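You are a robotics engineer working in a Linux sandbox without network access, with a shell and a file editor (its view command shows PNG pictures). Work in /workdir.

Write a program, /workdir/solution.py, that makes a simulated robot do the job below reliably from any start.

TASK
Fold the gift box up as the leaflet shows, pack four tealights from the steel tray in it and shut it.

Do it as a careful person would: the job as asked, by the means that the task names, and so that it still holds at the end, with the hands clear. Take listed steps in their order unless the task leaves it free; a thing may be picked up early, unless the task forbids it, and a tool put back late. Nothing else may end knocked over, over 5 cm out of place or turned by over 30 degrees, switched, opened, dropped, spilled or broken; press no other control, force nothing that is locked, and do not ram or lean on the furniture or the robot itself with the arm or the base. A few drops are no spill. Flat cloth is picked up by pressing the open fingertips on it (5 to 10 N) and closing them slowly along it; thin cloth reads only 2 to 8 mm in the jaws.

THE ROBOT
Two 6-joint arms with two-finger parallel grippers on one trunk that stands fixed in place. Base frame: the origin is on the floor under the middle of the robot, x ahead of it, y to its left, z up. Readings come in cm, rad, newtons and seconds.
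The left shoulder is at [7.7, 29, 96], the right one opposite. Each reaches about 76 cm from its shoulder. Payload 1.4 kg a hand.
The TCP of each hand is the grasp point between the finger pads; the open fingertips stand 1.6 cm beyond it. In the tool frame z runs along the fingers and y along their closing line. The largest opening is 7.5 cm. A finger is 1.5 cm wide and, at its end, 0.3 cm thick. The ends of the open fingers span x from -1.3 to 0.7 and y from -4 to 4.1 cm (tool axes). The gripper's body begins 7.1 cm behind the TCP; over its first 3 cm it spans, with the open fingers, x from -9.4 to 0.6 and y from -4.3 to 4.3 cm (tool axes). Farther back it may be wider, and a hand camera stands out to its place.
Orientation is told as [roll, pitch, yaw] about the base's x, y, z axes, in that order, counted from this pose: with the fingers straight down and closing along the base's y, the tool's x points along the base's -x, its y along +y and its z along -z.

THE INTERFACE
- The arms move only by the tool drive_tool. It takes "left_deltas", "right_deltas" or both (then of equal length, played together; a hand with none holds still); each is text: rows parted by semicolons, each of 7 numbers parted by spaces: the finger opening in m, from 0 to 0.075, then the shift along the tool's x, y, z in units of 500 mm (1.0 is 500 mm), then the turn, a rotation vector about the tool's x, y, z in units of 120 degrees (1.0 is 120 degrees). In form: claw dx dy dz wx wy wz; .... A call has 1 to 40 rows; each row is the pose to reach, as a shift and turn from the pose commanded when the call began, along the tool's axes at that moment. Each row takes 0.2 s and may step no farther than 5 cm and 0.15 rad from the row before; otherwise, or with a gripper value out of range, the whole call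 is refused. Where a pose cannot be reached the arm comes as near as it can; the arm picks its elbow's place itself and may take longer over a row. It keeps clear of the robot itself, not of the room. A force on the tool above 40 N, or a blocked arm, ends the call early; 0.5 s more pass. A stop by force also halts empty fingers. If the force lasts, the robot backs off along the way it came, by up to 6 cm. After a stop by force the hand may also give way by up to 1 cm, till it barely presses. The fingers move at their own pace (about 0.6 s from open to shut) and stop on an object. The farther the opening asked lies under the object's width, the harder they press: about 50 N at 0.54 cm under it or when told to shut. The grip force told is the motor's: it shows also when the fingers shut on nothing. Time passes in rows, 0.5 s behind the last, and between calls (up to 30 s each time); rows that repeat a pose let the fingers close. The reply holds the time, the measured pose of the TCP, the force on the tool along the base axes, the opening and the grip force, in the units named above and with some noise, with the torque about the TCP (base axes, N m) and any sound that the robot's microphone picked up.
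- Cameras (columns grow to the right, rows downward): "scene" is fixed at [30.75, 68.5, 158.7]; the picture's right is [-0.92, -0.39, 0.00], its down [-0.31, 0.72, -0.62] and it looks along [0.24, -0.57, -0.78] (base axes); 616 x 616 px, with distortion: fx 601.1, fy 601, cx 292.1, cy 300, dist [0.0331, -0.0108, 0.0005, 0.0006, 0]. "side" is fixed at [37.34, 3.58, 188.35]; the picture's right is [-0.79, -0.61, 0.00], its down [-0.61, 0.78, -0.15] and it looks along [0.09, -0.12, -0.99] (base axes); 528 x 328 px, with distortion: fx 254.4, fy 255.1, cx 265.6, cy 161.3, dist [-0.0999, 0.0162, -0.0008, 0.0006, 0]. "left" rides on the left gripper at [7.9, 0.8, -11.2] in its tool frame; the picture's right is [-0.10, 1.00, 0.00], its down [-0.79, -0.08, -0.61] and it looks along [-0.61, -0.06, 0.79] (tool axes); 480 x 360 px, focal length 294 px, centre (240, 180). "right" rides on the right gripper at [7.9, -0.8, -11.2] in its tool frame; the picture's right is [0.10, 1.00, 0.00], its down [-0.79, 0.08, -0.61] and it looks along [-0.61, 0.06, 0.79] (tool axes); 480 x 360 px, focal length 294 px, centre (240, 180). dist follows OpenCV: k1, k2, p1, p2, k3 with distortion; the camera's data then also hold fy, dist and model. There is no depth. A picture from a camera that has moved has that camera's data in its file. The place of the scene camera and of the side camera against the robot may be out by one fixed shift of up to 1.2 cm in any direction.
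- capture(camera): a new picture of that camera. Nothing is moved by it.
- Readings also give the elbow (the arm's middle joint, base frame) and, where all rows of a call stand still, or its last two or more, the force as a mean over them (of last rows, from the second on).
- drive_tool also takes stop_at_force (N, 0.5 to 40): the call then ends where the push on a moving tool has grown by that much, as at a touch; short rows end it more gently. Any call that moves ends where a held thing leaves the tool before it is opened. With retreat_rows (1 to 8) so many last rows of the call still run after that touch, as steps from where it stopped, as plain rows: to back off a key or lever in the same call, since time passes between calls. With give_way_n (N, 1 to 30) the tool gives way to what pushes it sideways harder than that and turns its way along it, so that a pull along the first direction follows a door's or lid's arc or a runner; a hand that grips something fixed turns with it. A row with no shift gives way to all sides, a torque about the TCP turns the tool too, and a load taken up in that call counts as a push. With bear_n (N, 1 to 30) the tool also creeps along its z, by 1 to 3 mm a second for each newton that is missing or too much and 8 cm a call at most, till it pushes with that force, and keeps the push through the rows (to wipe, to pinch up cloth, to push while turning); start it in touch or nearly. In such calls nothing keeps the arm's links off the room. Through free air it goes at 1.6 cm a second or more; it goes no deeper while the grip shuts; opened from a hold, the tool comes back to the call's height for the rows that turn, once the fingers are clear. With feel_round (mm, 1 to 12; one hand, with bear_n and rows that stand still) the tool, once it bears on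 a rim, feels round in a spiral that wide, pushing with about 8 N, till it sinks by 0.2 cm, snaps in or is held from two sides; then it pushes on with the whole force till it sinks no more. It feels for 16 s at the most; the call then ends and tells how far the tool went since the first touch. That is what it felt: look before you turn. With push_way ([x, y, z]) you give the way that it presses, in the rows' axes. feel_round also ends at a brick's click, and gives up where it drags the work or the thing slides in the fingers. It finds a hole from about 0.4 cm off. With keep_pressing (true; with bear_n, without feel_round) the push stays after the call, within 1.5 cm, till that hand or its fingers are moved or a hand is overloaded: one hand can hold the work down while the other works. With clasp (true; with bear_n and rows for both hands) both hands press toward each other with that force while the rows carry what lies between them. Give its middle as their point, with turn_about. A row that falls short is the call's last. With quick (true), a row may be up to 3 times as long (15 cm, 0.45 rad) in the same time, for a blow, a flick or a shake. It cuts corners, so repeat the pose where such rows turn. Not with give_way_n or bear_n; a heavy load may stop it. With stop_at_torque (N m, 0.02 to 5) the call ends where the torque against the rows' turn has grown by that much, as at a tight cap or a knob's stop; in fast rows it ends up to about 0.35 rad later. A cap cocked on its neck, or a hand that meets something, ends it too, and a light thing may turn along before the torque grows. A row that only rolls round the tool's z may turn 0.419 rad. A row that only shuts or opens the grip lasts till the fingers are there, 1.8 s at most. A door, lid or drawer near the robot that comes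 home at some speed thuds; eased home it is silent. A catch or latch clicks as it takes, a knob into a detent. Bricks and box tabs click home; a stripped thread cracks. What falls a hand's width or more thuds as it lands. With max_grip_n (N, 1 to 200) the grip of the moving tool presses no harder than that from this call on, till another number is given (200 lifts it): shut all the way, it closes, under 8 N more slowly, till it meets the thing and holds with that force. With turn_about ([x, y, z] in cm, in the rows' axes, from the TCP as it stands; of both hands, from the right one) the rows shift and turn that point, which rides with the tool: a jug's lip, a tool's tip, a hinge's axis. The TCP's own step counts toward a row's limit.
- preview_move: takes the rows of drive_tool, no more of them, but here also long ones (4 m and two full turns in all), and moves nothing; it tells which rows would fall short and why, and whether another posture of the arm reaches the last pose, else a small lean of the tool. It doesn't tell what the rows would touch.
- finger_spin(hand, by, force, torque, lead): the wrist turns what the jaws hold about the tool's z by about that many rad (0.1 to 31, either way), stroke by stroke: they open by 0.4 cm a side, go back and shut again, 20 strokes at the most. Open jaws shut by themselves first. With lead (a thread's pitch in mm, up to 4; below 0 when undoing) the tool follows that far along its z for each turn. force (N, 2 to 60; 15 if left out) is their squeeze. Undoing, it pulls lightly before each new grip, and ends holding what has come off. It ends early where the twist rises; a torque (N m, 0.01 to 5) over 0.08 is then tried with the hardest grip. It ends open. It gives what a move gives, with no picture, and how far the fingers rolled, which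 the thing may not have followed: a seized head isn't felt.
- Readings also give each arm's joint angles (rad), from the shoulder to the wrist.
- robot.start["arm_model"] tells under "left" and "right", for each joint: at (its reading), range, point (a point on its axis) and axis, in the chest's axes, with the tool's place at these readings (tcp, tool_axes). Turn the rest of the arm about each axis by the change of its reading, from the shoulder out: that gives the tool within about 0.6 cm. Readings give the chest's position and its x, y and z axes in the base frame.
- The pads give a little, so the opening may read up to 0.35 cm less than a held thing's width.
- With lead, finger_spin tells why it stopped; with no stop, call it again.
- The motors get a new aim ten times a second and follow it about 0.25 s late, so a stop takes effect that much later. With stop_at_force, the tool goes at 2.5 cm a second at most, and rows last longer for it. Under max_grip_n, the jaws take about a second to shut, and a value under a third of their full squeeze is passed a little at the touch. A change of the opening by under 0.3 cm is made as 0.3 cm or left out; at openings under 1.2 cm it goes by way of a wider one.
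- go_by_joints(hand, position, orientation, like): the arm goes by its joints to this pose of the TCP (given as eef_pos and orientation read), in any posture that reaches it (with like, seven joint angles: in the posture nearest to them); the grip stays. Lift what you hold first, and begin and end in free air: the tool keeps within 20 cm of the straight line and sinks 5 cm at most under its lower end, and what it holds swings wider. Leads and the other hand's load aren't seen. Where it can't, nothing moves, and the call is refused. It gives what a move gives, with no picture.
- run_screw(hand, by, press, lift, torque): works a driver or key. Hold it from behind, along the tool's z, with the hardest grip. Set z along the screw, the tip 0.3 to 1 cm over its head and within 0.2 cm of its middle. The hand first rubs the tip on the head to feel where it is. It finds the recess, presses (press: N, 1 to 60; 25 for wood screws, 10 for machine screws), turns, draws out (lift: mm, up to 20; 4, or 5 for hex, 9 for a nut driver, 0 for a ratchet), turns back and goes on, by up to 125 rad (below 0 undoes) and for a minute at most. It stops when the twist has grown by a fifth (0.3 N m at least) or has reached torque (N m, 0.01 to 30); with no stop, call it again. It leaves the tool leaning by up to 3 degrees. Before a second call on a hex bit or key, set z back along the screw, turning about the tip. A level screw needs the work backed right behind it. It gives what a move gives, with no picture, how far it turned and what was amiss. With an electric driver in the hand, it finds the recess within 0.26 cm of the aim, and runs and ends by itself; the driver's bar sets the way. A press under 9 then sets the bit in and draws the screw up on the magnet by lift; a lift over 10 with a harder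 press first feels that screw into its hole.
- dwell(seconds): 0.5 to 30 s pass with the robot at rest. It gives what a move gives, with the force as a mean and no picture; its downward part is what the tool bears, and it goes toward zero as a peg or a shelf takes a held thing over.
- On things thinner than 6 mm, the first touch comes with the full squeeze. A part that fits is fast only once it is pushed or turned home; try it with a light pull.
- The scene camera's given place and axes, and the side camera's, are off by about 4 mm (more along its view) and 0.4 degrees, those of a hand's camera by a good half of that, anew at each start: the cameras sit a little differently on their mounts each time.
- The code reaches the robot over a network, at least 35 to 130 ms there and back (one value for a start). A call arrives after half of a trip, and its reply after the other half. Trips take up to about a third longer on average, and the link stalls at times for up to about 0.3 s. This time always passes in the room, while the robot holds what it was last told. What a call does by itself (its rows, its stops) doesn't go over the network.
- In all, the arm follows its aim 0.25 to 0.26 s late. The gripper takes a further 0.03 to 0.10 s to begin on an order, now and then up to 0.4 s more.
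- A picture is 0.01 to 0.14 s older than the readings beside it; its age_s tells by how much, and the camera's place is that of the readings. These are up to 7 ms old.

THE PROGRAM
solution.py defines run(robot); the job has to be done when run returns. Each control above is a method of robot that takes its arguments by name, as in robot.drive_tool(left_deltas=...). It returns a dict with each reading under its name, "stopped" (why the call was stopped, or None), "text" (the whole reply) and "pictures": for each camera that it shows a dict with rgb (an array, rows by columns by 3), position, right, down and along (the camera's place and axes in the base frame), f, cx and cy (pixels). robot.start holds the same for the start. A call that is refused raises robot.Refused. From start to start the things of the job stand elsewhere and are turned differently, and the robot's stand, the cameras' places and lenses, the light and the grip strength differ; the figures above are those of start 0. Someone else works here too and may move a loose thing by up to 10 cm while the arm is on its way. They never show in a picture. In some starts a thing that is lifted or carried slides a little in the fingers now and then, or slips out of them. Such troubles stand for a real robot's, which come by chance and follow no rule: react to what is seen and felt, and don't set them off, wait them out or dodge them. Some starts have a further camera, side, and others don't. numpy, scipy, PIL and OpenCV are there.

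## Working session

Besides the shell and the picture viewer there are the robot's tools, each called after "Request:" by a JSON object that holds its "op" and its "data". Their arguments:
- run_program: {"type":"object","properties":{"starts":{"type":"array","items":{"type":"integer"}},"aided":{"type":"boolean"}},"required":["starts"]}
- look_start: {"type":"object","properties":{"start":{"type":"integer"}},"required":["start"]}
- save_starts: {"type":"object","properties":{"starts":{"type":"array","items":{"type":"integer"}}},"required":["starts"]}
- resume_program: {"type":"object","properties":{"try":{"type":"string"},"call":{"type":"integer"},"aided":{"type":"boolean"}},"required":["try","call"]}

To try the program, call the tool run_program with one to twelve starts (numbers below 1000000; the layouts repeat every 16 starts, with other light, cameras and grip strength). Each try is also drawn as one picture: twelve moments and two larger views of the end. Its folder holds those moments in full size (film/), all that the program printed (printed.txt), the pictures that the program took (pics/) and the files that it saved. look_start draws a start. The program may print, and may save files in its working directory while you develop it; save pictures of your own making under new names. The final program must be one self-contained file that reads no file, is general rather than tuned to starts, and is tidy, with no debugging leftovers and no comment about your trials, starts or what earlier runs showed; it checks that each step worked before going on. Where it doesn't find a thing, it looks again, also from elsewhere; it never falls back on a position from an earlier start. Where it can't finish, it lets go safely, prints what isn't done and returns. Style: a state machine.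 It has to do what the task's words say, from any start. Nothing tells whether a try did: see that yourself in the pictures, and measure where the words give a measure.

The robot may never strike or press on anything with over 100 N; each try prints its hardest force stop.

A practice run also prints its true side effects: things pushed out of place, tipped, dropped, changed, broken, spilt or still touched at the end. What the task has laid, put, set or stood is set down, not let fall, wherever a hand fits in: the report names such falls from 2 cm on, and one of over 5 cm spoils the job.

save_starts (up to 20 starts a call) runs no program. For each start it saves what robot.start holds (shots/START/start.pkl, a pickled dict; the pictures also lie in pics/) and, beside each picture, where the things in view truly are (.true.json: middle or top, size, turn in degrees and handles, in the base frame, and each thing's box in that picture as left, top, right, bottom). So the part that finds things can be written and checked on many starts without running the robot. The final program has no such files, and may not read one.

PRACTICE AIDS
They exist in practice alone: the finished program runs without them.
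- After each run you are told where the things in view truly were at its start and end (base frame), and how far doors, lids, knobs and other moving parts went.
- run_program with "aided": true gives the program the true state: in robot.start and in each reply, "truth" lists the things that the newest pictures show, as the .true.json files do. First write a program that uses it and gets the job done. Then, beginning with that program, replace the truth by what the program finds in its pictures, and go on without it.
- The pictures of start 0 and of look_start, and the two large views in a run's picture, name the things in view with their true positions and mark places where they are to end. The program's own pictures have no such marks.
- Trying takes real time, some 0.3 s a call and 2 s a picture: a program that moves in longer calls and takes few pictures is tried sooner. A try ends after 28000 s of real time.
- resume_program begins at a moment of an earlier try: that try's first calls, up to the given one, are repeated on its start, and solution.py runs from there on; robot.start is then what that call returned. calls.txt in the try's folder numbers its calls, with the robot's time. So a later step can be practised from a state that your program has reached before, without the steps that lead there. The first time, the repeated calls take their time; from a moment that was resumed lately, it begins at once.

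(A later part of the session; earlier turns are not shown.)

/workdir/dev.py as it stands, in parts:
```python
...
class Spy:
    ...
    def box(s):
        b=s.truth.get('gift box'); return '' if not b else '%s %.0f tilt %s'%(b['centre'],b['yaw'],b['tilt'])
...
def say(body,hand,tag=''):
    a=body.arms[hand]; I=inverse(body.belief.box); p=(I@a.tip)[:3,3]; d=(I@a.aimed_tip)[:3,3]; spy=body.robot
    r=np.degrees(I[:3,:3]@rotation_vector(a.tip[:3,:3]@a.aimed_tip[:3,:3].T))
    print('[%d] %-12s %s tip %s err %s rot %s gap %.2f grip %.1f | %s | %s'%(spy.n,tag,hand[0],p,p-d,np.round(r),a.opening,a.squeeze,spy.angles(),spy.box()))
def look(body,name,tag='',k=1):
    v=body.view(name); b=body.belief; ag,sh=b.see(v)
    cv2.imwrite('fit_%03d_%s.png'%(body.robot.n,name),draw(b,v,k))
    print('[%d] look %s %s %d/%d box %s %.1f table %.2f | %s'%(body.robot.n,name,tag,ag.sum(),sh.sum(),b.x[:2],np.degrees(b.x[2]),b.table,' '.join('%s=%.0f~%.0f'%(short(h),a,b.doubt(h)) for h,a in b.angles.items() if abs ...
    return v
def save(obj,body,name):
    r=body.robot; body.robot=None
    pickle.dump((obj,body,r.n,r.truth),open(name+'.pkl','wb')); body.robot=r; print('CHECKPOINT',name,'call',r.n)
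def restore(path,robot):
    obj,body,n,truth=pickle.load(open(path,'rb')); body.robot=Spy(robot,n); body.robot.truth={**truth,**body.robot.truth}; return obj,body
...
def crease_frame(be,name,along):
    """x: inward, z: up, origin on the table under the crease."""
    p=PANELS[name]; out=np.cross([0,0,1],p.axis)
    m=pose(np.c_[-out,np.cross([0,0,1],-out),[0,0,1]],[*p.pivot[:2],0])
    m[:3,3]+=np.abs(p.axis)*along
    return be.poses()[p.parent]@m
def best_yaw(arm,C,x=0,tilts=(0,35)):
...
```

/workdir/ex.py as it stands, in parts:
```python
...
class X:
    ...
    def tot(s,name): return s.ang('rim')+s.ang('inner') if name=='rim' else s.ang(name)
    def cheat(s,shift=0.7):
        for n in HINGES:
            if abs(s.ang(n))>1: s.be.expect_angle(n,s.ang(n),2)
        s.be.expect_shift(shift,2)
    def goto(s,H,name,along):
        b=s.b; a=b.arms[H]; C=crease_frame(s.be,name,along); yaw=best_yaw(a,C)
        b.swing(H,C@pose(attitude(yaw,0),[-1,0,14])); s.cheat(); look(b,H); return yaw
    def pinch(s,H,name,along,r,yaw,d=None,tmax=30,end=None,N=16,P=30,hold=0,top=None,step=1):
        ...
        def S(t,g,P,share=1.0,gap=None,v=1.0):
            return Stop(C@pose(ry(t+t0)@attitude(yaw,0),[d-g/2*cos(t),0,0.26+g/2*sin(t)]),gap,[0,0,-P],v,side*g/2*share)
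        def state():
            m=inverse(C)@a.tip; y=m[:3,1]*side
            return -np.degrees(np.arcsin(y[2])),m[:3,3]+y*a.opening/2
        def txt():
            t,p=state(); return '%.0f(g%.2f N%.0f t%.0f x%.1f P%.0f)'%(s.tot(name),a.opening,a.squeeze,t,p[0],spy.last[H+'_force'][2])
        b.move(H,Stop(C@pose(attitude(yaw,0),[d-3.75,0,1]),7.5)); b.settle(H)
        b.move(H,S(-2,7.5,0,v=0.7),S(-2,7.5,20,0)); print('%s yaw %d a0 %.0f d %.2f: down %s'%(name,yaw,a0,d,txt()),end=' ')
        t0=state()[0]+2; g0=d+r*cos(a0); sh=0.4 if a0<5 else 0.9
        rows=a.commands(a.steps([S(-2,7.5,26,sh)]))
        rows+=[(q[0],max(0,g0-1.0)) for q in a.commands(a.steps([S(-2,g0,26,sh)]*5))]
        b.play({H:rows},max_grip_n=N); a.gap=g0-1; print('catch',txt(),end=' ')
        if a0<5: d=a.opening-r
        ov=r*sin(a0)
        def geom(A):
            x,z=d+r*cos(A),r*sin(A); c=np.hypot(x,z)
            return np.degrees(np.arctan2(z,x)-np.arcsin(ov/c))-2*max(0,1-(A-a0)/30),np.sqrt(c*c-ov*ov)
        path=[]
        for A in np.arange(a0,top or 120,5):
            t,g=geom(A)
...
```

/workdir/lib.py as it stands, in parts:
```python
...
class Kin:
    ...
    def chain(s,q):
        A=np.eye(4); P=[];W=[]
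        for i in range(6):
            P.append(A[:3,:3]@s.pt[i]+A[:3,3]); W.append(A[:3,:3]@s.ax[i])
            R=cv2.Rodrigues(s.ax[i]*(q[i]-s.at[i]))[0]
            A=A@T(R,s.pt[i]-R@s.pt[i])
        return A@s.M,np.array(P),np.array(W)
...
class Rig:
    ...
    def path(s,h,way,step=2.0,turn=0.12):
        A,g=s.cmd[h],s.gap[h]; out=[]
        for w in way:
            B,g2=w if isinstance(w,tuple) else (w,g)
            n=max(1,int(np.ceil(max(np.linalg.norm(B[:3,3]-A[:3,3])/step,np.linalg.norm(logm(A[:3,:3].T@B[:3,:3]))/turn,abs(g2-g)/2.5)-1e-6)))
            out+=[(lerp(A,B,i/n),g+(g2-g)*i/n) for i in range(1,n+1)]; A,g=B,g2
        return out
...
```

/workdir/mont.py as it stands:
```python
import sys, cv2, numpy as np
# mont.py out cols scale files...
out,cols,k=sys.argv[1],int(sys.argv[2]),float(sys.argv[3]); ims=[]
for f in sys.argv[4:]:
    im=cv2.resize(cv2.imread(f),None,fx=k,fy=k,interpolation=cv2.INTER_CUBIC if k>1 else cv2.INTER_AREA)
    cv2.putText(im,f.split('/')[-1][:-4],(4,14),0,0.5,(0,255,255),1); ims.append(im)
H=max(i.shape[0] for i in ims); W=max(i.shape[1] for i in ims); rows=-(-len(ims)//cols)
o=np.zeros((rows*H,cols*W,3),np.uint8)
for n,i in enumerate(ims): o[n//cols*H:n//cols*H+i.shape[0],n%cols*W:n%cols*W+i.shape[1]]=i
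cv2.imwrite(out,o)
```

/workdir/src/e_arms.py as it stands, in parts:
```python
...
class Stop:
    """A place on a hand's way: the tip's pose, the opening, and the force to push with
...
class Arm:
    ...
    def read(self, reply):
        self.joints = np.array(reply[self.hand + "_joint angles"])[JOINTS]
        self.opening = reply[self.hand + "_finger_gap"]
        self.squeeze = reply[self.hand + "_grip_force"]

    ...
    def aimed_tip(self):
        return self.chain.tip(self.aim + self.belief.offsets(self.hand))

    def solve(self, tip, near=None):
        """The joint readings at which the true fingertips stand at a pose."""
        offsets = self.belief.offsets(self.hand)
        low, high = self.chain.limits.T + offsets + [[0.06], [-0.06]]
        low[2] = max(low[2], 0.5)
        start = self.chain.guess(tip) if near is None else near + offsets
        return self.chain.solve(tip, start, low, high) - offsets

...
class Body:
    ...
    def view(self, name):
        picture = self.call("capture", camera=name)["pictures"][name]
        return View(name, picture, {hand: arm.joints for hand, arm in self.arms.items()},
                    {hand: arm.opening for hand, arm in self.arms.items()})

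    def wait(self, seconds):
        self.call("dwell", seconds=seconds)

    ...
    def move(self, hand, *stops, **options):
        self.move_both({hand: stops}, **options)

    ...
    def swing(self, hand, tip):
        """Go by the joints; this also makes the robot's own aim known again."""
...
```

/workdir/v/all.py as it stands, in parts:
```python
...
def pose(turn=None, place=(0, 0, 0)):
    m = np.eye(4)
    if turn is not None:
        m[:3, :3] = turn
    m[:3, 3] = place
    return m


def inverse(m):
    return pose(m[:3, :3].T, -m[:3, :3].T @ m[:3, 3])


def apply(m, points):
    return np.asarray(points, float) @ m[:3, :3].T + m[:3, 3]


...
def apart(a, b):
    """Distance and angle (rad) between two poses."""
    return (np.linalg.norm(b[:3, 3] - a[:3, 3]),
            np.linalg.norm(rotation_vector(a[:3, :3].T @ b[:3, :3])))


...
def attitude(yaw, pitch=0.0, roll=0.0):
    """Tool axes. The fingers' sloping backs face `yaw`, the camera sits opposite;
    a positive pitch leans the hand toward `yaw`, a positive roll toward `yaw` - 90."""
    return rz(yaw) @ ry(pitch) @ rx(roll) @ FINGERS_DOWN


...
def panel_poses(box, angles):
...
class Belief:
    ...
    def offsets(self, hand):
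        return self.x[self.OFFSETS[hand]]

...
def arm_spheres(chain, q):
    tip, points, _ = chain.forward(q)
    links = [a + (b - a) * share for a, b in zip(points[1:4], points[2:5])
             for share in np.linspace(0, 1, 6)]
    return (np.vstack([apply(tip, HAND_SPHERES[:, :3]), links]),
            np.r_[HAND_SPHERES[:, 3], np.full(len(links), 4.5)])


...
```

Request:
{"op": "resume_program", "data": {"try": "023_start4", "call": 189, "aided": true}}

```text
start 4: the program ran to its end; ended at 446 s after 44 calls; force stops 0; side effects: none; picture: runs/024_start4/film.png
truly, at the start (base frame, cm): gift box middle [36.0, 14.0, 74.1], turned -172.0 degrees; tealight middle [29.7, -34.6, 75.4], turned 81.0 degrees; gift box inside top [36.0, 13.8, 74.3], turned -172.0 degrees; tealight middle [41.8, -36.0, 75.4], turned 61.0 degrees; tealight middle [35.9, -29.2, 75.4], turned 101.0 degrees; tealight middle [35.6, -41.4, 75.4], turned 41.0 degrees; steel tray middle [35.7, -35.3, 74.6], turned -139.0 degrees; gift box right lid wing middle [29.5, -9.1, 74.1], turned to 0.0 degrees (shut 90.0, open 0.0); gift box right back ear middle [27.1, 1.6, 74.1], turned to 0.0 degrees (shut 90.0, open 0.0); gift box lid middle [39.0, -7.5, 74.1], turned to 0.0 degrees (shut 90.0, open 0.0); gift box back wall middle [37.5, 3.0, 74.1], turned to -0.0 degrees (shut 90.0, open 0.0); gift box right side middle [25.5, 12.5, 74.1], turned to 0.0 degrees (shut 90.0, open 0.0); gift box lid flap middle [40.4, -17.5, 74.1], turned to 0.0 degrees (shut 90.0, open 0.0); gift box left lid wing middle [48.5, -6.5, 74.1], turned to 0.0 degrees (shut 90.0, open 0.0); gift box left back ear middle [47.9, 4.5, 74.1], turned to 0.0 degrees (shut 90.0, open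 0.0); gift box right front ear middle [24.0, 23.6, 74.1], turned to -0.0 degrees (shut 90.0, open 0.0)
truly, at the end (base frame, cm): gift box middle [39.1, 12.5, 74.2], turned -173.0 degrees; tealight middle [29.7, -34.6, 75.4], turned 81.0 degrees; gift box inside top [39.1, 12.3, 74.3], turned -173.0 degrees; tealight middle [41.8, -36.0, 75.4], turned 61.0 degrees; tealight middle [35.9, -29.2, 75.4], turned 101.0 degrees; tealight middle [35.6, -41.4, 75.4], turned 41.0 degrees; gift box left front ear middle [44.8, 21.3, 77.7], turned to 96.4 degrees (shut 90.0, open 0.0); gift box left side middle [48.4, 13.7, 76.3], turned to 61.3 degrees (shut 90.0, open 0.0); gift box front wall middle [37.8, 23.5, 74.1], turned to 0.0 degrees (shut 90.0, open 0.0); gift box right front ear middle [31.8, 19.8, 77.5], turned to 94.0 degrees (shut 90.0, open 0.0); gift box wall top middle [37.4, 26.2, 74.2], turned to 1.1 degrees (shut 90.0, open 0.0); gift box inner wall middle [37.1, 28.8, 74.7], turned to 12.8 degrees (shut 90.0, open 0.0); gift box right side middle [30.1, 11.4, 76.4], turned to 67.5 degrees (shut 90.0, open 0.0); gift box left back ear middle [49.7, 2.7, 76.3], turned to -0.0 degrees (shut 90.0, open 0.0); gift box back wall middle [40.5, 1.5, 74.2], turned to -0.0 degrees (shut 90.0, open 0.0); steel tray middle [35.7, -35.3, 74.6], turned -139.0 degrees
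truly, parts that move: gift box right lid wing turns from 90 (shut) to 0 (open) degrees: 0 at the start, 0 to 0.1 on the way, 0.1 at the end; gift box right back ear turns from 90 (shut) to 0 (open) degrees: 0 at the start, 0 to 0.1 on the way, 0.1 at the end; gift box lid turns from 90 (shut) to 0 (open) degrees: 0 at the start, 0 to 0.1 on the way, 0 at the end; gift box back wall turns from 90 (shut) to 0 (open) degrees: -0 at the start, -0.1 to -0 on the way, -0 at the end; gift box right side turns from 90 (shut) to 0 (open) degrees: 0 at the start, 0 to 91.5 on the way, 67.5 at the end; gift box lid flap turns from 90 (shut) to 0 (open) degrees: 0 at the start, 0 to 0 on the way, 0 at the end; gift box left lid wing turns from 90 (shut) to 0 (open) degrees: 0 at the start, 0 to 0.1 on the way, 0.1 at the end; gift box left back ear turns from 90 (shut) to 0 (open) degrees: 0 at the start, 0 to 0 on the way, -0 at the end
```

```bash
cd /workdir; D=$(ls -d runs/*|tail -1); echo $D; cat $D/log.txt
```

```text
runs/024_start4
[192] look left  69/100 box [36.81 13.99] -170.3 table 74.01 | s+=73~2 s-=69~1
[193] pressed      l tip [0.34 0.05 0.02] err [ 0.34  0.05 -0.18] rot [-0. -0. -0.] gap 7.00 grip 0.0 | inner=12.8 s-=68.3 s+=72.9 rim=1.1 | [36.0, 13.9, 74.1] -171 tilt 0
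dragged to [40.96 12.38 73.98] -179.94584443666278 [39.1, 12.5, 74.1] -173 tilt 0 [-5.9, 0.5, 8.1]
[196] look left  67/98 box [39.87 12.46] -172.5 table 74.01 | s+=73~2 s-=69~1
[39.1, 12.5, 74.2] -173 tilt 0
[199] look right  85/192 box [40.17 12.83] -172.2 table 74.00 | s+=73~1 s-=70~1
[201] holding      r tip [ 0.8  18.09  0.85] err [0.8  0.09 0.65] rot [ 1. -1.  1.] gap 0.00 grip 0.1 | inner=12.8? s-=68.1? s+=72.8? rim=1.1 | [39.1, 12.5, 74.2] -173 tilt 0
[204] look left  73/85 box [40.33 12.76] -172.0 table 74.00 | inner=12~2 s+=73~1 s-=68~2
[208] 45           l tip [  7.46 -12.1    2.34] err [ 1.14 -0.33 -0.26] rot [-1. -2. -0.] gap 0.00 grip 45.3 | inner=12.8 s-=68.1? fe+=24.5 s+=91.5 rim=1.1 | [39.1, 12.5, 74.2] -173 tilt 0
[209] 106          l tip [ 5.55 -8.42  2.34] err [ 0.89 -0.62 -0.26] rot [-1. -2. -0.] gap 0.00 grip 45.2 | inner=12.8 s-=68.1? fe+=109.6 s+=91.0 rim=1.1 | [39.1, 12.5, 74.2] -173 tilt 0
[210] 168          l tip [ 7.09 -4.7   2.45] err [-0.1  -0.31 -0.15] rot [-1.  0.  0.] gap 0.00 grip 45.5 | inner=12.8? s-=68.1? fe+=157.6 s+=67.8 rim=1.1 | [39.1, 12.5, 74.2] -173 tilt 0
[212] held         l tip [ 7.07 -4.17  2.74] err [-0.12  0.22  0.14] rot [ 0. -0. -0.] gap 0.00 grip 45.2 | inner=12.8? s-=68.1? fe+=157.9 s+=67.7 rim=1.1 | [39.1, 12.5, 74.2] -173 tilt 0
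[214] rest         l tip [ 4.59 -6.21  8.81] err [-0.31  0.22  0.21] rot [ 0.  1. -0.] gap 0.00 grip 45.2 | inner=12.8? s-=68.1? fe+=94.2 s+=67.5 rim=1.1 | [39.1, 12.5, 74.2] -173 tilt 0
[216] look left  70/91 box [40.11 12.83] -172.0 table 74.00 | inner=13~2 s+=68~2 fe+=94~1 s-=68~1
[221] 45           l tip [ -7.17 -11.94   2.52] err [-0.6  -0.17 -0.08] rot [0. 1. 1.] gap 0.00 grip 45.6 | inner=12.8 fe-=36.4 s-=68.1? fe+=94.2? s+=67.5? rim=1.1 | [39.1, 12.5, 74.2] -173 tilt 0
[222] 106          l tip [-5.02 -8.1   2.52] err [-0.05 -0.3  -0.08] rot [-0. -0.  1.] gap 0.00 grip 45.9 | inner=12.8 fe-=104.3 s-=77.5 fe+=94.0 s+=67.5? rim=1.1 | [39.1, 12.5, 74.2] -173 tilt 0
[223] 168          l tip [-7.14 -4.78  2.58] err [ 0.28 -0.42 -0.02] rot [-0. -1.  0.] gap 0.00 grip 45.2 | inner=12.8? fe-=154.2 s-=61.4 fe+=94.0? s+=67.5? rim=1.1 | [39.1, 12.5, 74.2] -173 tilt 0
[227] held         l tip [-7.65 -4.21  2.62] err [-0.23  0.15  0.02] rot [ 0.  1. -0.] gap 0.00 grip 45.2 | inner=12.8? fe-=161.0 s-=61.4 fe+=94.0? s+=67.5? rim=1.1 | [39.1, 12.5, 74.2] -173 tilt 0
[229] rest         l tip [-5.36 -6.12  8.44] err [-0.16  0.31 -0.16] rot [ 0.  0. -0.] gap 0.00 grip 44.7 | inner=12.8? fe-=96.8 s-=61.3 fe+=94.0 s+=67.5? rim=1.1? | [39.1, 12.5, 74.2] -173 tilt 0
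CHECKPOINT ears call 232
```

```bash
cd /workdir; sed -i "s/def tot(s,name): .*/def tot(s,name): return s.ang('rim')+s.ang('inner') if name in('rim','inner') else s.ang(name)/" ex.py
cat > solution.py <<'EOF'
import sys; sys.path.insert(0,'/workdir')
from ex import *
def run(robot):
    _,b=restore('/workdir/runs/024_start4/ears.pkl',robot); x=X(b)
    yaw=x.goto(L,'rim',0)
    for k in range(4):
        x.pinch(L,'inner',0,4.75,yaw,d=3.6,tmax=38,end=160,N=12,step=4,hold=1)
        save(None,b,'rim%d'%k)
        if x.tot('rim')>65: break
    b.view('scene')
EOF
```

```text
(no output)
```

Request:
{"op": "resume_program", "data": {"try": "024_start4", "call": 232, "aided": true}}

```text
start 4: the program crashed; ended at 500 s after 28 calls; force stops 0; side effects: gift front is still touched; gift inner is still touched; gift left front ear is still touched; picture: runs/025_start4/film.png
truly, at the start (base frame, cm): gift box middle [36.0, 14.0, 74.1], turned -172.0 degrees; tealight middle [29.7, -34.6, 75.4], turned 81.0 degrees; gift box inside top [36.0, 13.8, 74.3], turned -172.0 degrees; tealight middle [41.8, -36.0, 75.4], turned 61.0 degrees; tealight middle [35.9, -29.2, 75.4], turned 101.0 degrees; tealight middle [35.6, -41.4, 75.4], turned 41.0 degrees; steel tray middle [35.7, -35.3, 74.6], turned -139.0 degrees; gift box right lid wing middle [29.5, -9.1, 74.1], turned to 0.0 degrees (shut 90.0, open 0.0); gift box right back ear middle [27.1, 1.6, 74.1], turned to 0.0 degrees (shut 90.0, open 0.0); gift box lid middle [39.0, -7.5, 74.1], turned to 0.0 degrees (shut 90.0, open 0.0); gift box back wall middle [37.5, 3.0, 74.1], turned to -0.0 degrees (shut 90.0, open 0.0); gift box right side middle [25.5, 12.5, 74.1], turned to 0.0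 degrees (shut 90.0, open 0.0); gift box lid flap middle [40.4, -17.5, 74.1], turned to 0.0 degrees (shut 90.0, open 0.0); gift box left lid wing middle [48.5, -6.5, 74.1], turned to 0.0 degrees (shut 90.0, open 0.0); gift box left back ear middle [47.9, 4.5, 74.1], turned to 0.0 degrees (shut 90.0, open 0.0); gift box right front ear middle [24.0, 23.6, 74.1], turned to -0.0 degrees (shut 90.0, open 0.0)
truly, at the end (base frame, cm): gift box middle [39.7, 11.3, 74.2], turned -174.0 degrees; tealight middle [29.7, -34.6, 75.4], turned 81.0 degrees; gift box inside top [39.7, 11.1, 74.3], turned -174.0 degrees; tealight middle [41.8, -36.0, 75.4], turned 61.0 degrees; tealight middle [35.9, -29.2, 75.4], turned 101.0 degrees; tealight middle [35.6, -41.4, 75.4], turned 41.0 degrees; gift box inner wall middle [38.1, 27.1, 75.9], turned to 31.9 degrees (shut 90.0, open 0.0); gift box wall top middle [38.3, 25.0, 74.2], turned to 11.7 degrees (shut 90.0, open 0.0); gift box front wall middle [38.6, 22.3, 74.1], turned to -0.0 degrees (shut 90.0, open 0.0); gift box right front ear middle [32.5, 18.7, 77.5], turned to 93.6 degrees (shut 90.0, open 0.0); gift box left front ear middle [45.7, 19.4, 77.6], turned to 107.0 degrees (shut 90.0, open 0.0); gift box right side middle [30.7, 10.4, 76.4], turned to 67.5 degrees (shut 90.0, open 0.0); gift box left side middle [48.9, 12.2, 76.3], turned to 62.3 degrees (shut 90.0, open 0.0); steel tray middle [35.7, -35.3, 74.6], turned -139.0 degrees; gift box back wall middle [40.8, 0.3, 74.2], turned to -0.0 degrees (shut 90.0, open 0.0); gift box right back ear middle [31.8, -0.6, 76.4], turned to 0.1 degrees (shut 90.0, open 0.0)
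truly, parts that move: gift box right lid wing turns from 90 (shut) to 0 (open) degrees: 0 at the start, 0 to 0.1 on the way, 0.1 at the end; gift box right back ear turns from 90 (shut) to 0 (open) degrees: 0 at the start, 0 to 0.1 on the way, 0.1 at the end; gift box lid turns from 90 (shut) to 0 (open) degrees: 0 at the start, 0 to 0.1 on the way, 0 at the end; gift box back wall turns from 90 (shut) to 0 (open) degrees: -0 at the start, -0.1 to -0 on the way, -0 at the end; gift box right side turns from 90 (shut) to 0 (open) degrees: 0 at the start, 0 to 91.5 on the way, 67.5 at the end; gift box lid flap turns from 90 (shut) to 0 (open) degrees: 0 at the start, 0 to 0 on the way, 0 at the end; gift box left lid wing turns from 90 (shut) to 0 (open) degrees: 0 at the start, 0 to 0.1 on the way, 0.1 at the end; gift box left back ear turns from 90 (shut) to 0 (open) degrees: 0 at the start, 0 to 0 on the way, -0 at the end
Traceback (most recent call last):
  File "solution.py", line 7, in run
    x.pinch(L,'inner',0,4.75,yaw,d=3.6,tmax=38,end=160,N=12,step=4,hold=1)
    ~~~~~~~^^^^^^^^^^^^^^^^^^^^^^^^^^^^^^^^^^^^^^^^^^^^^^^^^^^^^^^^^^^^^^^
  File "/workdir/ex.py", line 50, in pinch
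    b.move(H,*[S(t,g,P,gap=max(0,g-(0.7 if g>2.5 else 0.2)),v=0.6) for t,g in path[i:i+step]]); print(txt(),end=' ')
    ~~~~~~^^^^^^^^^^^^^^^^^^^^^^^^^^^^^^^^^^^^^^^^^^^^^^^^^^^^^^^^^^^^^^^^^^^^^^^^^^^^^^^^^^^^
  File "/workdir/v/all.py", line 730, in move
    self.move_both({hand: stops}, **options)
    ~~~~~~~~~~~~~~^^^^^^^^^^^^^^^^^^^^^^^^^^
  File "/workdir/v/all.py", line 733, in move_both
    self.play({hand: self.arms[hand].commands(self.arms[hand].steps(stops))
    ~~~~~~~~~^^^^^^^^^^^^^^^^^^^^^^^^^^^^^^^^^^^^^^^^^^^^^^^^^^^^^^^^^^^^^^
  File "/workdir/v/all.py", line 723, in play
    raise Stopped(reply["stopped"])
dev.Stopped: stopped in row 7 (left hand): the held thing left the tool; the commanded pose is now the measured one
```

```bash
cd /workdir; D=$(ls -d runs/*|tail -1); echo $D; cat $D/log.txt
```

```text
runs/025_start4
[234] look left  93/109 box [39.95 13.02] -172.4 table 74.00 | inner=13~2 s+=68~2 fe+=94~1 s-=61~2 fe-=96~1
[236] look left  50/106 box [40.06 13.19] -172.6 table 74.00 | inner=12~2 s+=67~2 fe+=94~1 s-=61~2 fe-=96~2
inner yaw 90 a0 14 d 2.09: down 14(g7.48 N0 t-2 x2.0 P16) catch 14(g6.19 N10 t-2 x1.9 P23) 30(g6.02 N10 t9 x2.0 P29) 14(g5.37 N0 t26 x1.4 P28) 14(g4.05 N0 t35 x1.6 P27) 14(g0.82 N0 t35 x1.7 P28) 14(g0.00 N0 t35 x1.8 P29) hold 14(g0.00 N0 t35 x1.9 P29) 
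   -> rest inner=13.4 fe-=96.6 s-=62.2 fe+=93.6 s+=67.5 rim=1.3 [39.6, 11.3, 74.2] -174 tilt 0
CHECKPOINT rim0 call 251
[253] look left  45/105 box [40.62 12.06] -173.5 table 74.00 | inner=13~2 s+=67~2 fe+=94~2 s-=62~2 fe-=97~1
inner yaw 90 a0 15 d 2.11: down 15(g7.48 N0 t-1 x1.9 P16) catch 15(g6.05 N16 t-2 x1.8 P24) 30(g5.92 N9 t9 x1.9 P29)    [260] !! ['stopped in row 7 (left hand): the held thing left the tool; the commanded pose is now the measured one']
```

```bash
cd /workdir; python3 - <<'EOF'
s=open('ex.py').read()
s=s.replace("gap=max(0,g-(0.7 if g>2.5 else 0.2))","gap=max(0,g-2,path[-1][1]-0.3 if end else 0)")
s=s.replace("max(0,g0-1.0)","max(0,g0-2.0)").replace("a.gap=g0-1;","a.gap=g0-2;")
s=s.replace("""            b.move(H,*[S(t,g,P,gap""","""            try: b.move(H,*[S(t,g,P,gap""").replace("""for t,g in path[i:i+step]]); print(txt(),end=' ')
            t,g=path[min(i+step,len(path))-1]
""","""for t,g in path[i:i+step]]); print(txt(),end=' ')
            except Stopped: t,g=state()[0],a.opening; hold=0; break
            t,g=path[min(i+step,len(path))-1]
""")
open('ex.py','w').write(s)
EOF
sed -i 's/N=12,step=4/N=15,step=4/' solution.py
```

```text
(no output)
```

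Request:
{"op": "resume_program", "data": {"try": "024_start4", "call": 232, "aided": true}}

```text
start 4: the program ran to its end; ended at 516 s after 50 calls; force stops 0; side effects: none; picture: runs/026_start4/film.png
truly, at the start (base frame, cm): gift box middle [36.0, 14.0, 74.1], turned -172.0 degrees; tealight middle [29.7, -34.6, 75.4], turned 81.0 degrees; gift box inside top [36.0, 13.8, 74.3], turned -172.0 degrees; tealight middle [41.8, -36.0, 75.4], turned 61.0 degrees; tealight middle [35.9, -29.2, 75.4], turned 101.0 degrees; tealight middle [35.6, -41.4, 75.4], turned 41.0 degrees; steel tray middle [35.7, -35.3, 74.6], turned -139.0 degrees; gift box right lid wing middle [29.5, -9.1, 74.1], turned to 0.0 degrees (shut 90.0, open 0.0); gift box right back ear middle [27.1, 1.6, 74.1], turned to 0.0 degrees (shut 90.0, open 0.0); gift box lid middle [39.0, -7.5, 74.1], turned to 0.0 degrees (shut 90.0, open 0.0); gift box back wall middle [37.5, 3.0, 74.1], turned to -0.0 degrees (shut 90.0, open 0.0); gift box right side middle [25.5, 12.5, 74.1], turned to 0.0 degrees (shut 90.0, open 0.0); gift box lid flap middle [40.4, -17.5, 74.1], turned to 0.0 degrees (shut 90.0, open 0.0); gift box left lid wing middle [48.5, -6.5, 74.1], turned to 0.0 degrees (shut 90.0, open 0.0); gift box left back ear middle [47.9, 4.5, 74.1], turned to 0.0 degrees (shut 90.0, open 0.0); gift box right front ear middle [24.0, 23.6, 74.1], turned to -0.0 degrees (shut 90.0, open 0.0)
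truly, at the end (base frame, cm): gift box middle [40.7, 10.5, 74.2], turned -176.0 degrees; tealight middle [29.7, -34.6, 75.4], turned 81.0 degrees; gift box inside top [40.7, 10.3, 74.3], turned -176.0 degrees; tealight middle [41.8, -36.0, 75.4], turned 61.0 degrees; tealight middle [35.9, -29.2, 75.4], turned 101.0 degrees; tealight middle [35.6, -41.4, 75.4], turned 41.0 degrees; gift box inner wall middle [39.7, 25.2, 76.5], turned to 71.6 degrees (shut 90.0, open 0.0); gift box wall top middle [39.8, 24.3, 74.2], turned to 4.1 degrees (shut 90.0, open 0.0); gift box front wall middle [40.0, 21.5, 74.1], turned to 0.0 degrees (shut 90.0, open 0.0); gift box right front ear middle [33.8, 18.2, 77.5], turned to 93.5 degrees (shut 90.0, open 0.0); gift box left front ear middle [46.8, 18.9, 77.6], turned to 96.6 degrees (shut 90.0, open 0.0); gift box right side middle [31.7, 9.8, 76.4], turned to 67.5 degrees (shut 90.0, open 0.0); gift box left side middle [50.0, 11.1, 76.3], turned to 63.2 degrees (shut 90.0, open 0.0); steel tray middle [35.7, -35.3, 74.6], turned -139.0 degrees; gift box back wall middle [41.5, -0.6, 74.2], turned to -0.1 degrees (shut 90.0, open 0.0); gift box right back ear middle [32.5, -1.2, 76.4], turned to 0.1 degrees (shut 90.0, open 0.0)
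truly, parts that move: gift box right lid wing turns from 90 (shut) to 0 (open) degrees: 0 at the start, 0 to 0 on the way, 0 at the end; gift box right back ear turns from 90 (shut) to 0 (open) degrees: 0 at the start, 0 to 0.1 on the way, 0.1 at the end; gift box lid turns from 90 (shut) to 0 (open) degrees: 0 at the start, 0 to 0 on the way, 0 at the end; gift box back wall turns from 90 (shut) to 0 (open) degrees: -0 at the start, -0.1 to -0 on the way, -0.1 at the end; gift box right side turns from 90 (shut) to 0 (open) degrees: 0 at the start, 0 to 67.5 on the way, 67.5 at the end; gift box lid flap turns from 90 (shut) to 0 (open) degrees: 0 at the start, 0 to 0 on the way, 0 at the end; gift box left lid wing turns from 90 (shut) to 0 (open) degrees: 0 at the start, 0 to 0 on the way, 0 at the end; gift box left back ear turns from 90 (shut) to 0 (open) degrees: 0 at the start, 0 to 0 on the way, -0 at the end
```

```bash
cd /workdir; D=$(ls -d runs/*|tail -1); echo $D; cat $D/log.txt
```

```text
runs/026_start4
[234] look left  94/110 box [39.98 13.02] -172.3 table 74.00 | inner=13~2 s+=68~2 fe+=94~1 s-=61~2 fe-=97~1
[236] look left  53/106 box [40.07 13.18] -172.5 table 74.00 | inner=13~2 s+=67~2 fe+=94~1 s-=61~2 fe-=97~2
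inner yaw 90 a0 14 d 2.09: down 14(g7.48 N0 t-2 x2.0 P16) catch 14(g6.29 N13 t-2 x1.9 P22) 30(g6.12 N13 t9 x2.0 P29) 51(g5.61 N9 t24 x2.1 P29) 58(g4.28 N8 t36 x1.0 P26) 59(g4.08 N17 t39 x0.9 P30) 60(g4.08 N17 t40 x0.9 P31) 
   -> rest inner=28.1 fe-=96.6 s-=60.8 fe+=93.7 s+=67.5 [39.8, 11.3, 74.2] -175 tilt 0
CHECKPOINT rim0 call 250
[252] look left  45/107 box [40.79 12.03] -173.8 table 74.00 | inner=28~2 s+=67~2 fe+=94~2 s-=61~2 fe-=97~2
inner yaw 90 a0 28 d 2.52: down 28(g7.48 N0 t-2 x2.3 P16) catch 29(g6.05 N16 t-2 x2.2 P24) 46(g5.64 N11 t9 x2.2 P29) 75(g4.11 N7 t22 x1.8 P26) 82(g3.23 N7 t35 x1.2 P28) 87(g3.09 N9 t40 x1.1 P28) 90(g3.09 N10 t42 x1.4 P31) 
   -> rest inner=45.7 fe-=96.6 s-=58.9 fe+=93.5 s+=67.5 [40.7, 10.3, 74.2] -176 tilt 0
CHECKPOINT rim1 call 266
[268] look left  51/108 box [41.65 10.86] -175.4 table 74.00 | inner=46~2 s+=67~2 fe+=94~2 s-=59~2 fe-=97~2
inner yaw 90 a0 46 d 3.41: down 46(g7.31 N0 t-2 x3.1 P15) catch 65(g4.79 N2 t-3 x2.9 P23) 80(g4.25 N1 t5 x3.0 P29) 105(g3.09 N3 t14 x3.2 P29) 145(g2.31 N12 t16 x3.4 P30) 146(g2.24 N8 t17 x3.4 P30) 
   -> rest inner=71.6 fe-=96.6 s-=63.2 fe+=93.5 s+=67.5 rim=4.1 [40.7, 10.5, 74.2] -176 tilt 0
CHECKPOINT rim2 call 281
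```

```bash
cd /workdir; cat >> ex.py <<'EOF'
def leaning(yaw,toward,lean): return rz(toward)@ry(lean)@rz(-toward)@attitude(yaw)
def spheres_of(arm,tip,near=None):
    q=arm.solve(tip,near)+arm.belief.offsets(arm.hand); d,an=apart(tip,arm.chain.tip(q))
    return arm_spheres(arm.chain,q)+(d+10*an,)
def gap_between(A,B): return (np.linalg.norm(A[0][:,None]-B[0],axis=2)-A[1][:,None]-B[1]).min()
def card_points(be,angles=None):
    P=panel_poses(be.box,angles or be.angles); p=np.vstack([apply(P[n],PANELS[n].samples) for n in NAMES]); return p[p[:,2]>be.table+1]
def choose_hold(b,H,places,others,cards):
    be=b.belief; a=b.arms[H]; o=b.arms[L if H==R else R]; O=[spheres_of(o,t) for t in others]; print('other shortfall',np.round([x[2] for x in O],1))
    O=(np.vstack([x[0] for x in O]),np.concatenate([x[1] for x in O])); best=[]
    for xy in places:
        p=apply(be.box,[*xy,0.2]); off=p-a.chain.points[0]; bearing=np.degrees(np.arctan2(off[1],off[0]))
        for roll in (-90,-45,0,45,90):
            for tw,lean in [(0,0)]+[(t,l) for t in (-60,-30,0,30,60) for l in (20,35)]:
                T=pose(leaning(bearing+roll,bearing+180+tw,lean),p); S=spheres_of(a,T)
                g1=gap_between(S,O); g2=min(gap_between((S[0][1:],S[1][1:]),(cards,np.zeros(len(cards)))),(S[0][3:,2]-S[1][3:]).min()-be.table)
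                best.append((min(g1,4)+2*min(g2,1.5)-5*S[2]-0.02*lean-0.005*abs(roll),xy,roll,tw,lean,round(g1,1),round(g2,1),round(S[2],1),T))
    best=max(best,key=lambda t:t[0]); print('hold',best[1:-1]); return best[-1]
def hold_at(x,H,T,P=22):
    b=x.b; B0=x.be.box; up=lambda h: pose(place=(0,0,h))@x.be.box@inverse(B0)@T
    b.swing(H,up(11)); b.move(H,Stop(b.arms[H].aimed_tip,0),max_grip_n=200); look(b,H)
    b.move(H,Stop(up(2),speed=4),Stop(up(0),speed=1),Stop(up(0),0,[0,0,-P])); say(b,H,'holding')
EOF
cat > solution.py <<'EOF'
import sys; sys.path.insert(0,'/workdir')
from ex import *
def run(robot):
    _,b=restore('/workdir/runs/026_start4/rim2.pkl',robot); x=X(b); be=b.belief; a=b.arms[L]
    x.cheat(); look(b,L)
    C=crease_frame(be,'front',0); yaw=best_yaw(a,C); side=np.sign(attitude(yaw)[0,1])
    def F(t,xz,g=0): # outer tip at xz
        return C@pose(ry(t)@attitude(yaw),[xz[0]+g/2*cos(t),0,xz[1]-g/2*sin(t)])
    T=choose_hold(b,R,[(4,2),(0,2),(-3,2)],[F(-15,(-6,1)),F(25,(-2,5.5)),F(-30,(0,4),7.5),F(0,(0,4),4),F(0,(0,1.5),1)],card_points(be))
    b.move(L,Stop(F(-15,(-7,12))))
    hold_at(x,R,T)
    b.move(L,Stop(F(-10,(-9,7.5),5),5)); look(b,L); C=crease_frame(be,'front',0)
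    rel=x.tot('rim')
    def grasp(A):
        d=A+rel-0.25*A; p=5.45*np.array([-cos(A),sin(A)])+1.6*np.array([-cos(d),sin(d)])+[0,0.13]
        return F(d-90,p)
    g=grasp(0)
    b.move(L,Stop(g@pose(place=(0,0,-4.5)),4),Stop(g,4,speed=1.5)); b.move(L,Stop(g,0),max_grip_n=15); b.move(L,Stop(g,0)); say(b,L,'grasp')
    for As in ((0,10,20),(30,40),(50,60)):
        b.move(L,*[Stop(grasp(A),None,C[:3,:3]@[2*sin(A),0,2*cos(A)],speed=1) for A in As]); say(b,L,'A%d'%As[-1])
    b.wait(5)
    b.move(L,Stop(grasp(45),speed=1),Stop(grasp(35),speed=1),Stop(grasp(35),5),Stop(grasp(35)@pose(place=(0,0,-5)),5)); x.cheat(0.3); look(b,L); say(b,L,'rest')
    save((yaw,),b,'front')
    b.view('scene')
EOF
```

```text
(no output)
```

Request:
{"op": "resume_program", "data": {"try": "026_start4", "call": 281, "aided": true}}

```text
start 4: the program ran to its end; ended at 541 s after 18 calls; force stops 0; side effects: gift is still touched; picture: runs/027_start4/film.png
truly, at the start (base frame, cm): gift box middle [36.0, 14.0, 74.1], turned -172.0 degrees; tealight middle [29.7, -34.6, 75.4], turned 81.0 degrees; gift box inside top [36.0, 13.8, 74.3], turned -172.0 degrees; tealight middle [41.8, -36.0, 75.4], turned 61.0 degrees; tealight middle [35.9, -29.2, 75.4], turned 101.0 degrees; tealight middle [35.6, -41.4, 75.4], turned 41.0 degrees; steel tray middle [35.7, -35.3, 74.6], turned -139.0 degrees; gift box right lid wing middle [29.5, -9.1, 74.1], turned to 0.0 degrees (shut 90.0, open 0.0); gift box right back ear middle [27.1, 1.6, 74.1], turned to 0.0 degrees (shut 90.0, open 0.0); gift box lid middle [39.0, -7.5, 74.1], turned to 0.0 degrees (shut 90.0, open 0.0); gift box back wall middle [37.5, 3.0, 74.1], turned to -0.0 degrees (shut 90.0, open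 0.0); gift box right side middle [25.5, 12.5, 74.1], turned to 0.0 degrees (shut 90.0, open 0.0); gift box lid flap middle [40.4, -17.5, 74.1], turned to 0.0 degrees (shut 90.0, open 0.0); gift box left lid wing middle [48.5, -6.5, 74.1], turned to 0.0 degrees (shut 90.0, open 0.0); gift box left back ear middle [47.9, 4.5, 74.1], turned to 0.0 degrees (shut 90.0, open 0.0); gift box right front ear middle [24.0, 23.6, 74.1], turned to -0.0 degrees (shut 90.0, open 0.0)
truly, at the end (base frame, cm): gift box middle [40.9, 10.7, 74.1], turned -176.0 degrees; tealight middle [29.7, -34.6, 75.4], turned 81.0 degrees; gift box inside top [40.9, 10.5, 74.3], turned -176.0 degrees; tealight middle [41.8, -36.0, 75.4], turned 61.0 degrees; tealight middle [35.9, -29.2, 75.4], turned 101.0 degrees; tealight middle [35.6, -41.4, 75.4], turned 41.0 degrees; gift box inner wall middle [40.0, 23.5, 79.4], turned to 65.9 degrees (shut 90.0, open 0.0); gift box right side middle [31.9, 10.1, 76.4], turned to 67.5 degrees (shut 90.0, open 0.0); gift box back wall middle [41.7, -0.4, 74.1], turned to 0.0 degrees (shut 90.0, open 0.0); gift box wall top middle [40.0, 23.7, 76.9], turned to 4.0 degrees (shut 90.0, open 0.0); gift box front wall middle [40.2, 21.4, 75.4], turned to 31.3 degrees (shut 90.0, open 0.0); gift box right back ear middle [32.7, -0.9, 76.4], turned to 0.1 degrees (shut 90.0, open 0.0); gift box left front ear middle [47.0, 19.1, 77.6], turned to 96.4 degrees (shut 90.0, open 0.0); gift box right front ear middle [34.0, 18.4, 77.5], turned to 93.5 degrees (shut 90.0, open 0.0); gift box left side middle [50.2, 11.3, 76.3], turned to 63.2 degrees (shut 90.0, open 0.0); gift box left back ear middle [50.9, 0.4, 76.3], turned to -0.0 degrees (shut 90.0, open 0.0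)
truly, parts that move: gift box right lid wing turns from 90 (shut) to 0 (open) degrees: 0 at the start, 0 to 0 on the way, 0 at the end; gift box right back ear turns from 90 (shut) to 0 (open) degrees: 0 at the start, 0 to 0.1 on the way, 0.1 at the end; gift box lid turns from 90 (shut) to 0 (open) degrees: 0 at the start, 0 to 0 on the way, 0 at the end; gift box back wall turns from 90 (shut) to 0 (open) degrees: -0 at the start, -0.1 to -0 on the way, 0 at the end; gift box right side turns from 90 (shut) to 0 (open) degrees: 0 at the start, 0 to 67.5 on the way, 67.5 at the end; gift box lid flap turns from 90 (shut) to 0 (open) degrees: 0 at the start, 0 to 0 on the way, 0 at the end; gift box left lid wing turns from 90 (shut) to 0 (open) degrees: 0 at the start, 0 to 0 on the way, 0 at the end; gift box left back ear turns from 90 (shut) to 0 (open) degrees: 0 at the start, 0 to 0 on the way, -0 at the end
```

```bash
cd /workdir; D=$(ls -d runs/*|tail -1); echo $D; cat $D/log.txt; ls $D/pics | tail -5
```

```text
runs/027_start4
[282] look left  73/106 box [41.91 10.88] -175.1 table 74.00 | rim=4~2 inner=72~2 s+=68~2 fe+=93~2 s-=63~2 fe-=96~2
other shortfall [0. 0. 0. 0. 0.]
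hold ((0, 2), -90, 0, 35, np.float64(4.0), np.float64(2.4), np.float64(0.0))
[286] look right  59/113 box [41.95 10.63] -175.2 table 74.01 | rim=4~2 inner=71~2 s+=67~2 fe+=93~1 s-=63~2 fe-=97~1
[287] holding      r tip [ 0.63  2.86 -0.63] err [ 0.63  0.86 -0.83] rot [ 2. -1. -0.] gap 0.00 grip 0.0 | inner=71.5 fe-=96.4 s-=63.2 fe+=93.5 s+=67.5 rim=4.1 | [40.9, 10.6, 74.1] -176 tilt 0
[289] look left  75/114 box [41.87 10.76] -175.3 table 74.00 | rim=4~1 inner=72~1 s+=68~2 fe+=93~1 s-=63~1 fe-=97~1
[292] grasp        l tip [  0.25 -14.71   1.34] err [ 0.25 -0.22 -0.34] rot [-1. -1.  0.] gap 1.50 grip 0.0 | inner=71.5 fe-=96.4 s-=63.2 fe+=93.5 s+=67.5 rim=4.1 | [40.9, 10.7, 74.1] -176 tilt 0
[293] A20          l tip [  0.36 -13.83   3.13] err [ 0.36 -0.08 -0.46] rot [-0. -1. -0.] gap 0.27 grip 15.3 | front=17.3 inner=69.4 fe-=96.4 s-=63.2 fe+=93.5 s+=67.5 rim=4.0 | [40.9, 10.7, 74.1] -176 tilt 0
[294] A40          l tip [  0.36 -12.44   4.99] err [ 0.36 -0.05 -0.18] rot [ 0. -1. -0.] gap 0.27 grip 15.0 | front=40.0 inner=61.2 fe-=96.4 s-=63.2 fe+=93.5 s+=67.5 rim=4.0 | [40.9, 10.7, 74.1] -176 tilt 0
[295] A60          l tip [  0.33 -10.66   6.03] err [ 0.33 -0.09 -0.19] rot [-0. -1. -0.] gap 0.27 grip 15.1 | front=58.7 inner=58.0 fe-=96.4 s-=63.2 fe+=93.5 s+=67.5 rim=4.0 | [40.9, 10.7, 74.1] -176 tilt 0
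[298] look left  94/128 box [41.67 10.77] -175.3 table 74.00 | front=31~1 rim=4~2 inner=66~2 s+=67~2 fe+=93~1 s-=64~2 fe-=96~2
[298] rest         l tip [ -0.96 -11.67   9.74] err [-0.77  0.06  0.02] rot [0. 2. 0.] gap 5.07 grip 0.0 | front=31.3 inner=65.9 fe-=96.4 s-=63.2 fe+=93.5 s+=67.5 rim=4.0 | [40.9, 10.7, 74.1] -176 tilt 0
CHECKPOINT front call 298
337_left.png
346_left.json
346_left.png
347_scene.json
347_scene.png
```

```bash
cd /workdir; D=runs/027_start4; python3 mont.py v/a.png 2 1.3 $D/pics/347_scene.png $D/fit_298_left.png
```

```text
(no output)
```

View /workdir/v/a.png

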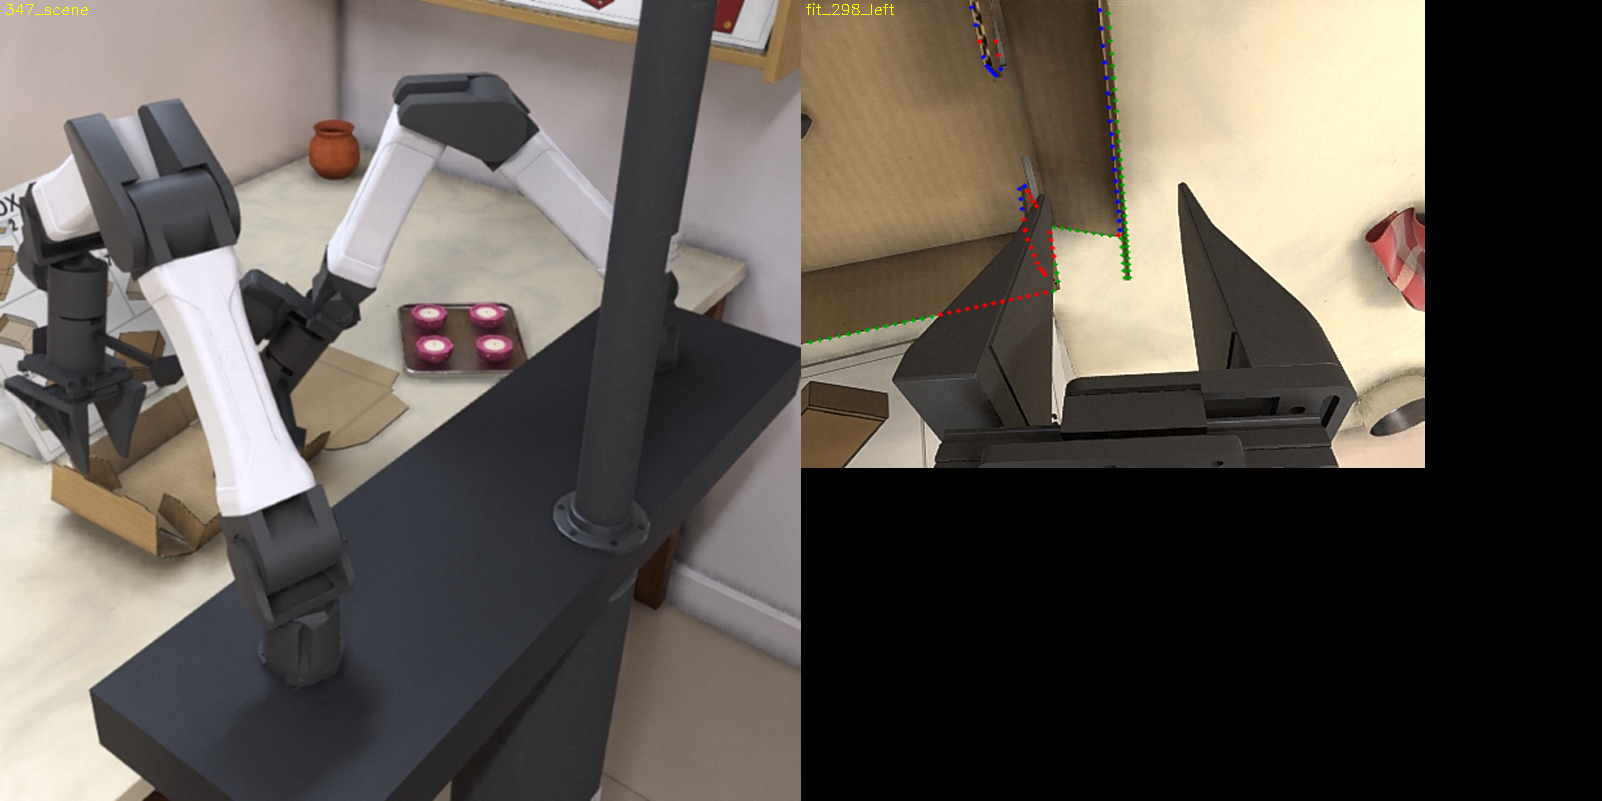

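```bash
cd /workdir; cat > solution.py <<'EOF'
import sys; sys.path.insert(0,'/workdir')
from ex import *
def run(robot):
    (yaw,),b=restore('/workdir/runs/027_start4/front.pkl',robot); b.robot.n+=1; x=X(b); be=b.belief; a=b.arms[L]
    C=crease_frame(be,'front',0); side=np.sign(attitude(yaw)[0,1])
    def F(t,xz,g=0): # outer tip at xz
        return C@pose(ry(t)@attitude(yaw),[xz[0]+g/2*cos(t),0,xz[1]-g/2*sin(t)])
    def two(o,i,f=(0,0),v=1):
        d=np.subtract(i,o); g=np.hypot(*d); return Stop(F(-np.degrees(np.arctan2(d[1],d[0])),o,g),g,C[:3,:3]@[f[0],0,f[1]],v,side*g/2)
    st=F(-40,(-5.3,0.8),7.5)
    b.move(L,Stop(a.aimed_tip,7.5),Stop(st@pose(place=(0,0,-7))),Stop(st,speed=1.5),max_grip_n=25); say(b,L,'start')
    arc=lambda A: Stop(F(-40,(-4.2*cos(A)-0.13,4.2*sin(A)),7.5),None,C[:3,:3]@[2*sin(A),0,2*cos(A)],1,-side*3.75)
    b.move(L,*[arc(A) for A in (18,30,45,60)]); say(b,L,'60')
    b.move(L,*[arc(A) for A in (75,90)]); say(b,L,'90')
    b.view('scene')
    for o,i,f in (((0,4.2),(3.7,7.3),(2,0)),((0,4.2),(3.7,5.8),(2,-2)),((0,4.1),(3.9,4.5),(2,-6)),((0,3.2),(3.6,3.2),(1,-8)),((0,2.2),(2.7,2.2),(0,-8)),((0,1.6),(1.6,1.6),(0,-8)),((0,1.6),(0.5,1.6),(0,-8))):
        b.move(L,two(o,i,f)); say(b,L,str(i))
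    b.move(L,Stop(a.aimed_tip,0,[0,0,-8]),Stop(a.aimed_tip,0,[0,0,-8]),max_grip_n=50); say(b,L,'squeeze')
    save((yaw,),b,'squeezed')
    b.view('scene')
    b.move(L,Stop(a.aimed_tip,2.5),Stop(a.aimed_tip,4)); say(b,L,'open')
    b.move(L,Stop(a.aimed_tip@pose(place=(0,0,-8)),4)); b.view(L); say(b,L,'up'); print(b.heard)
    save((yaw,),b,'end')
EOF
```

```text
(no output)
```

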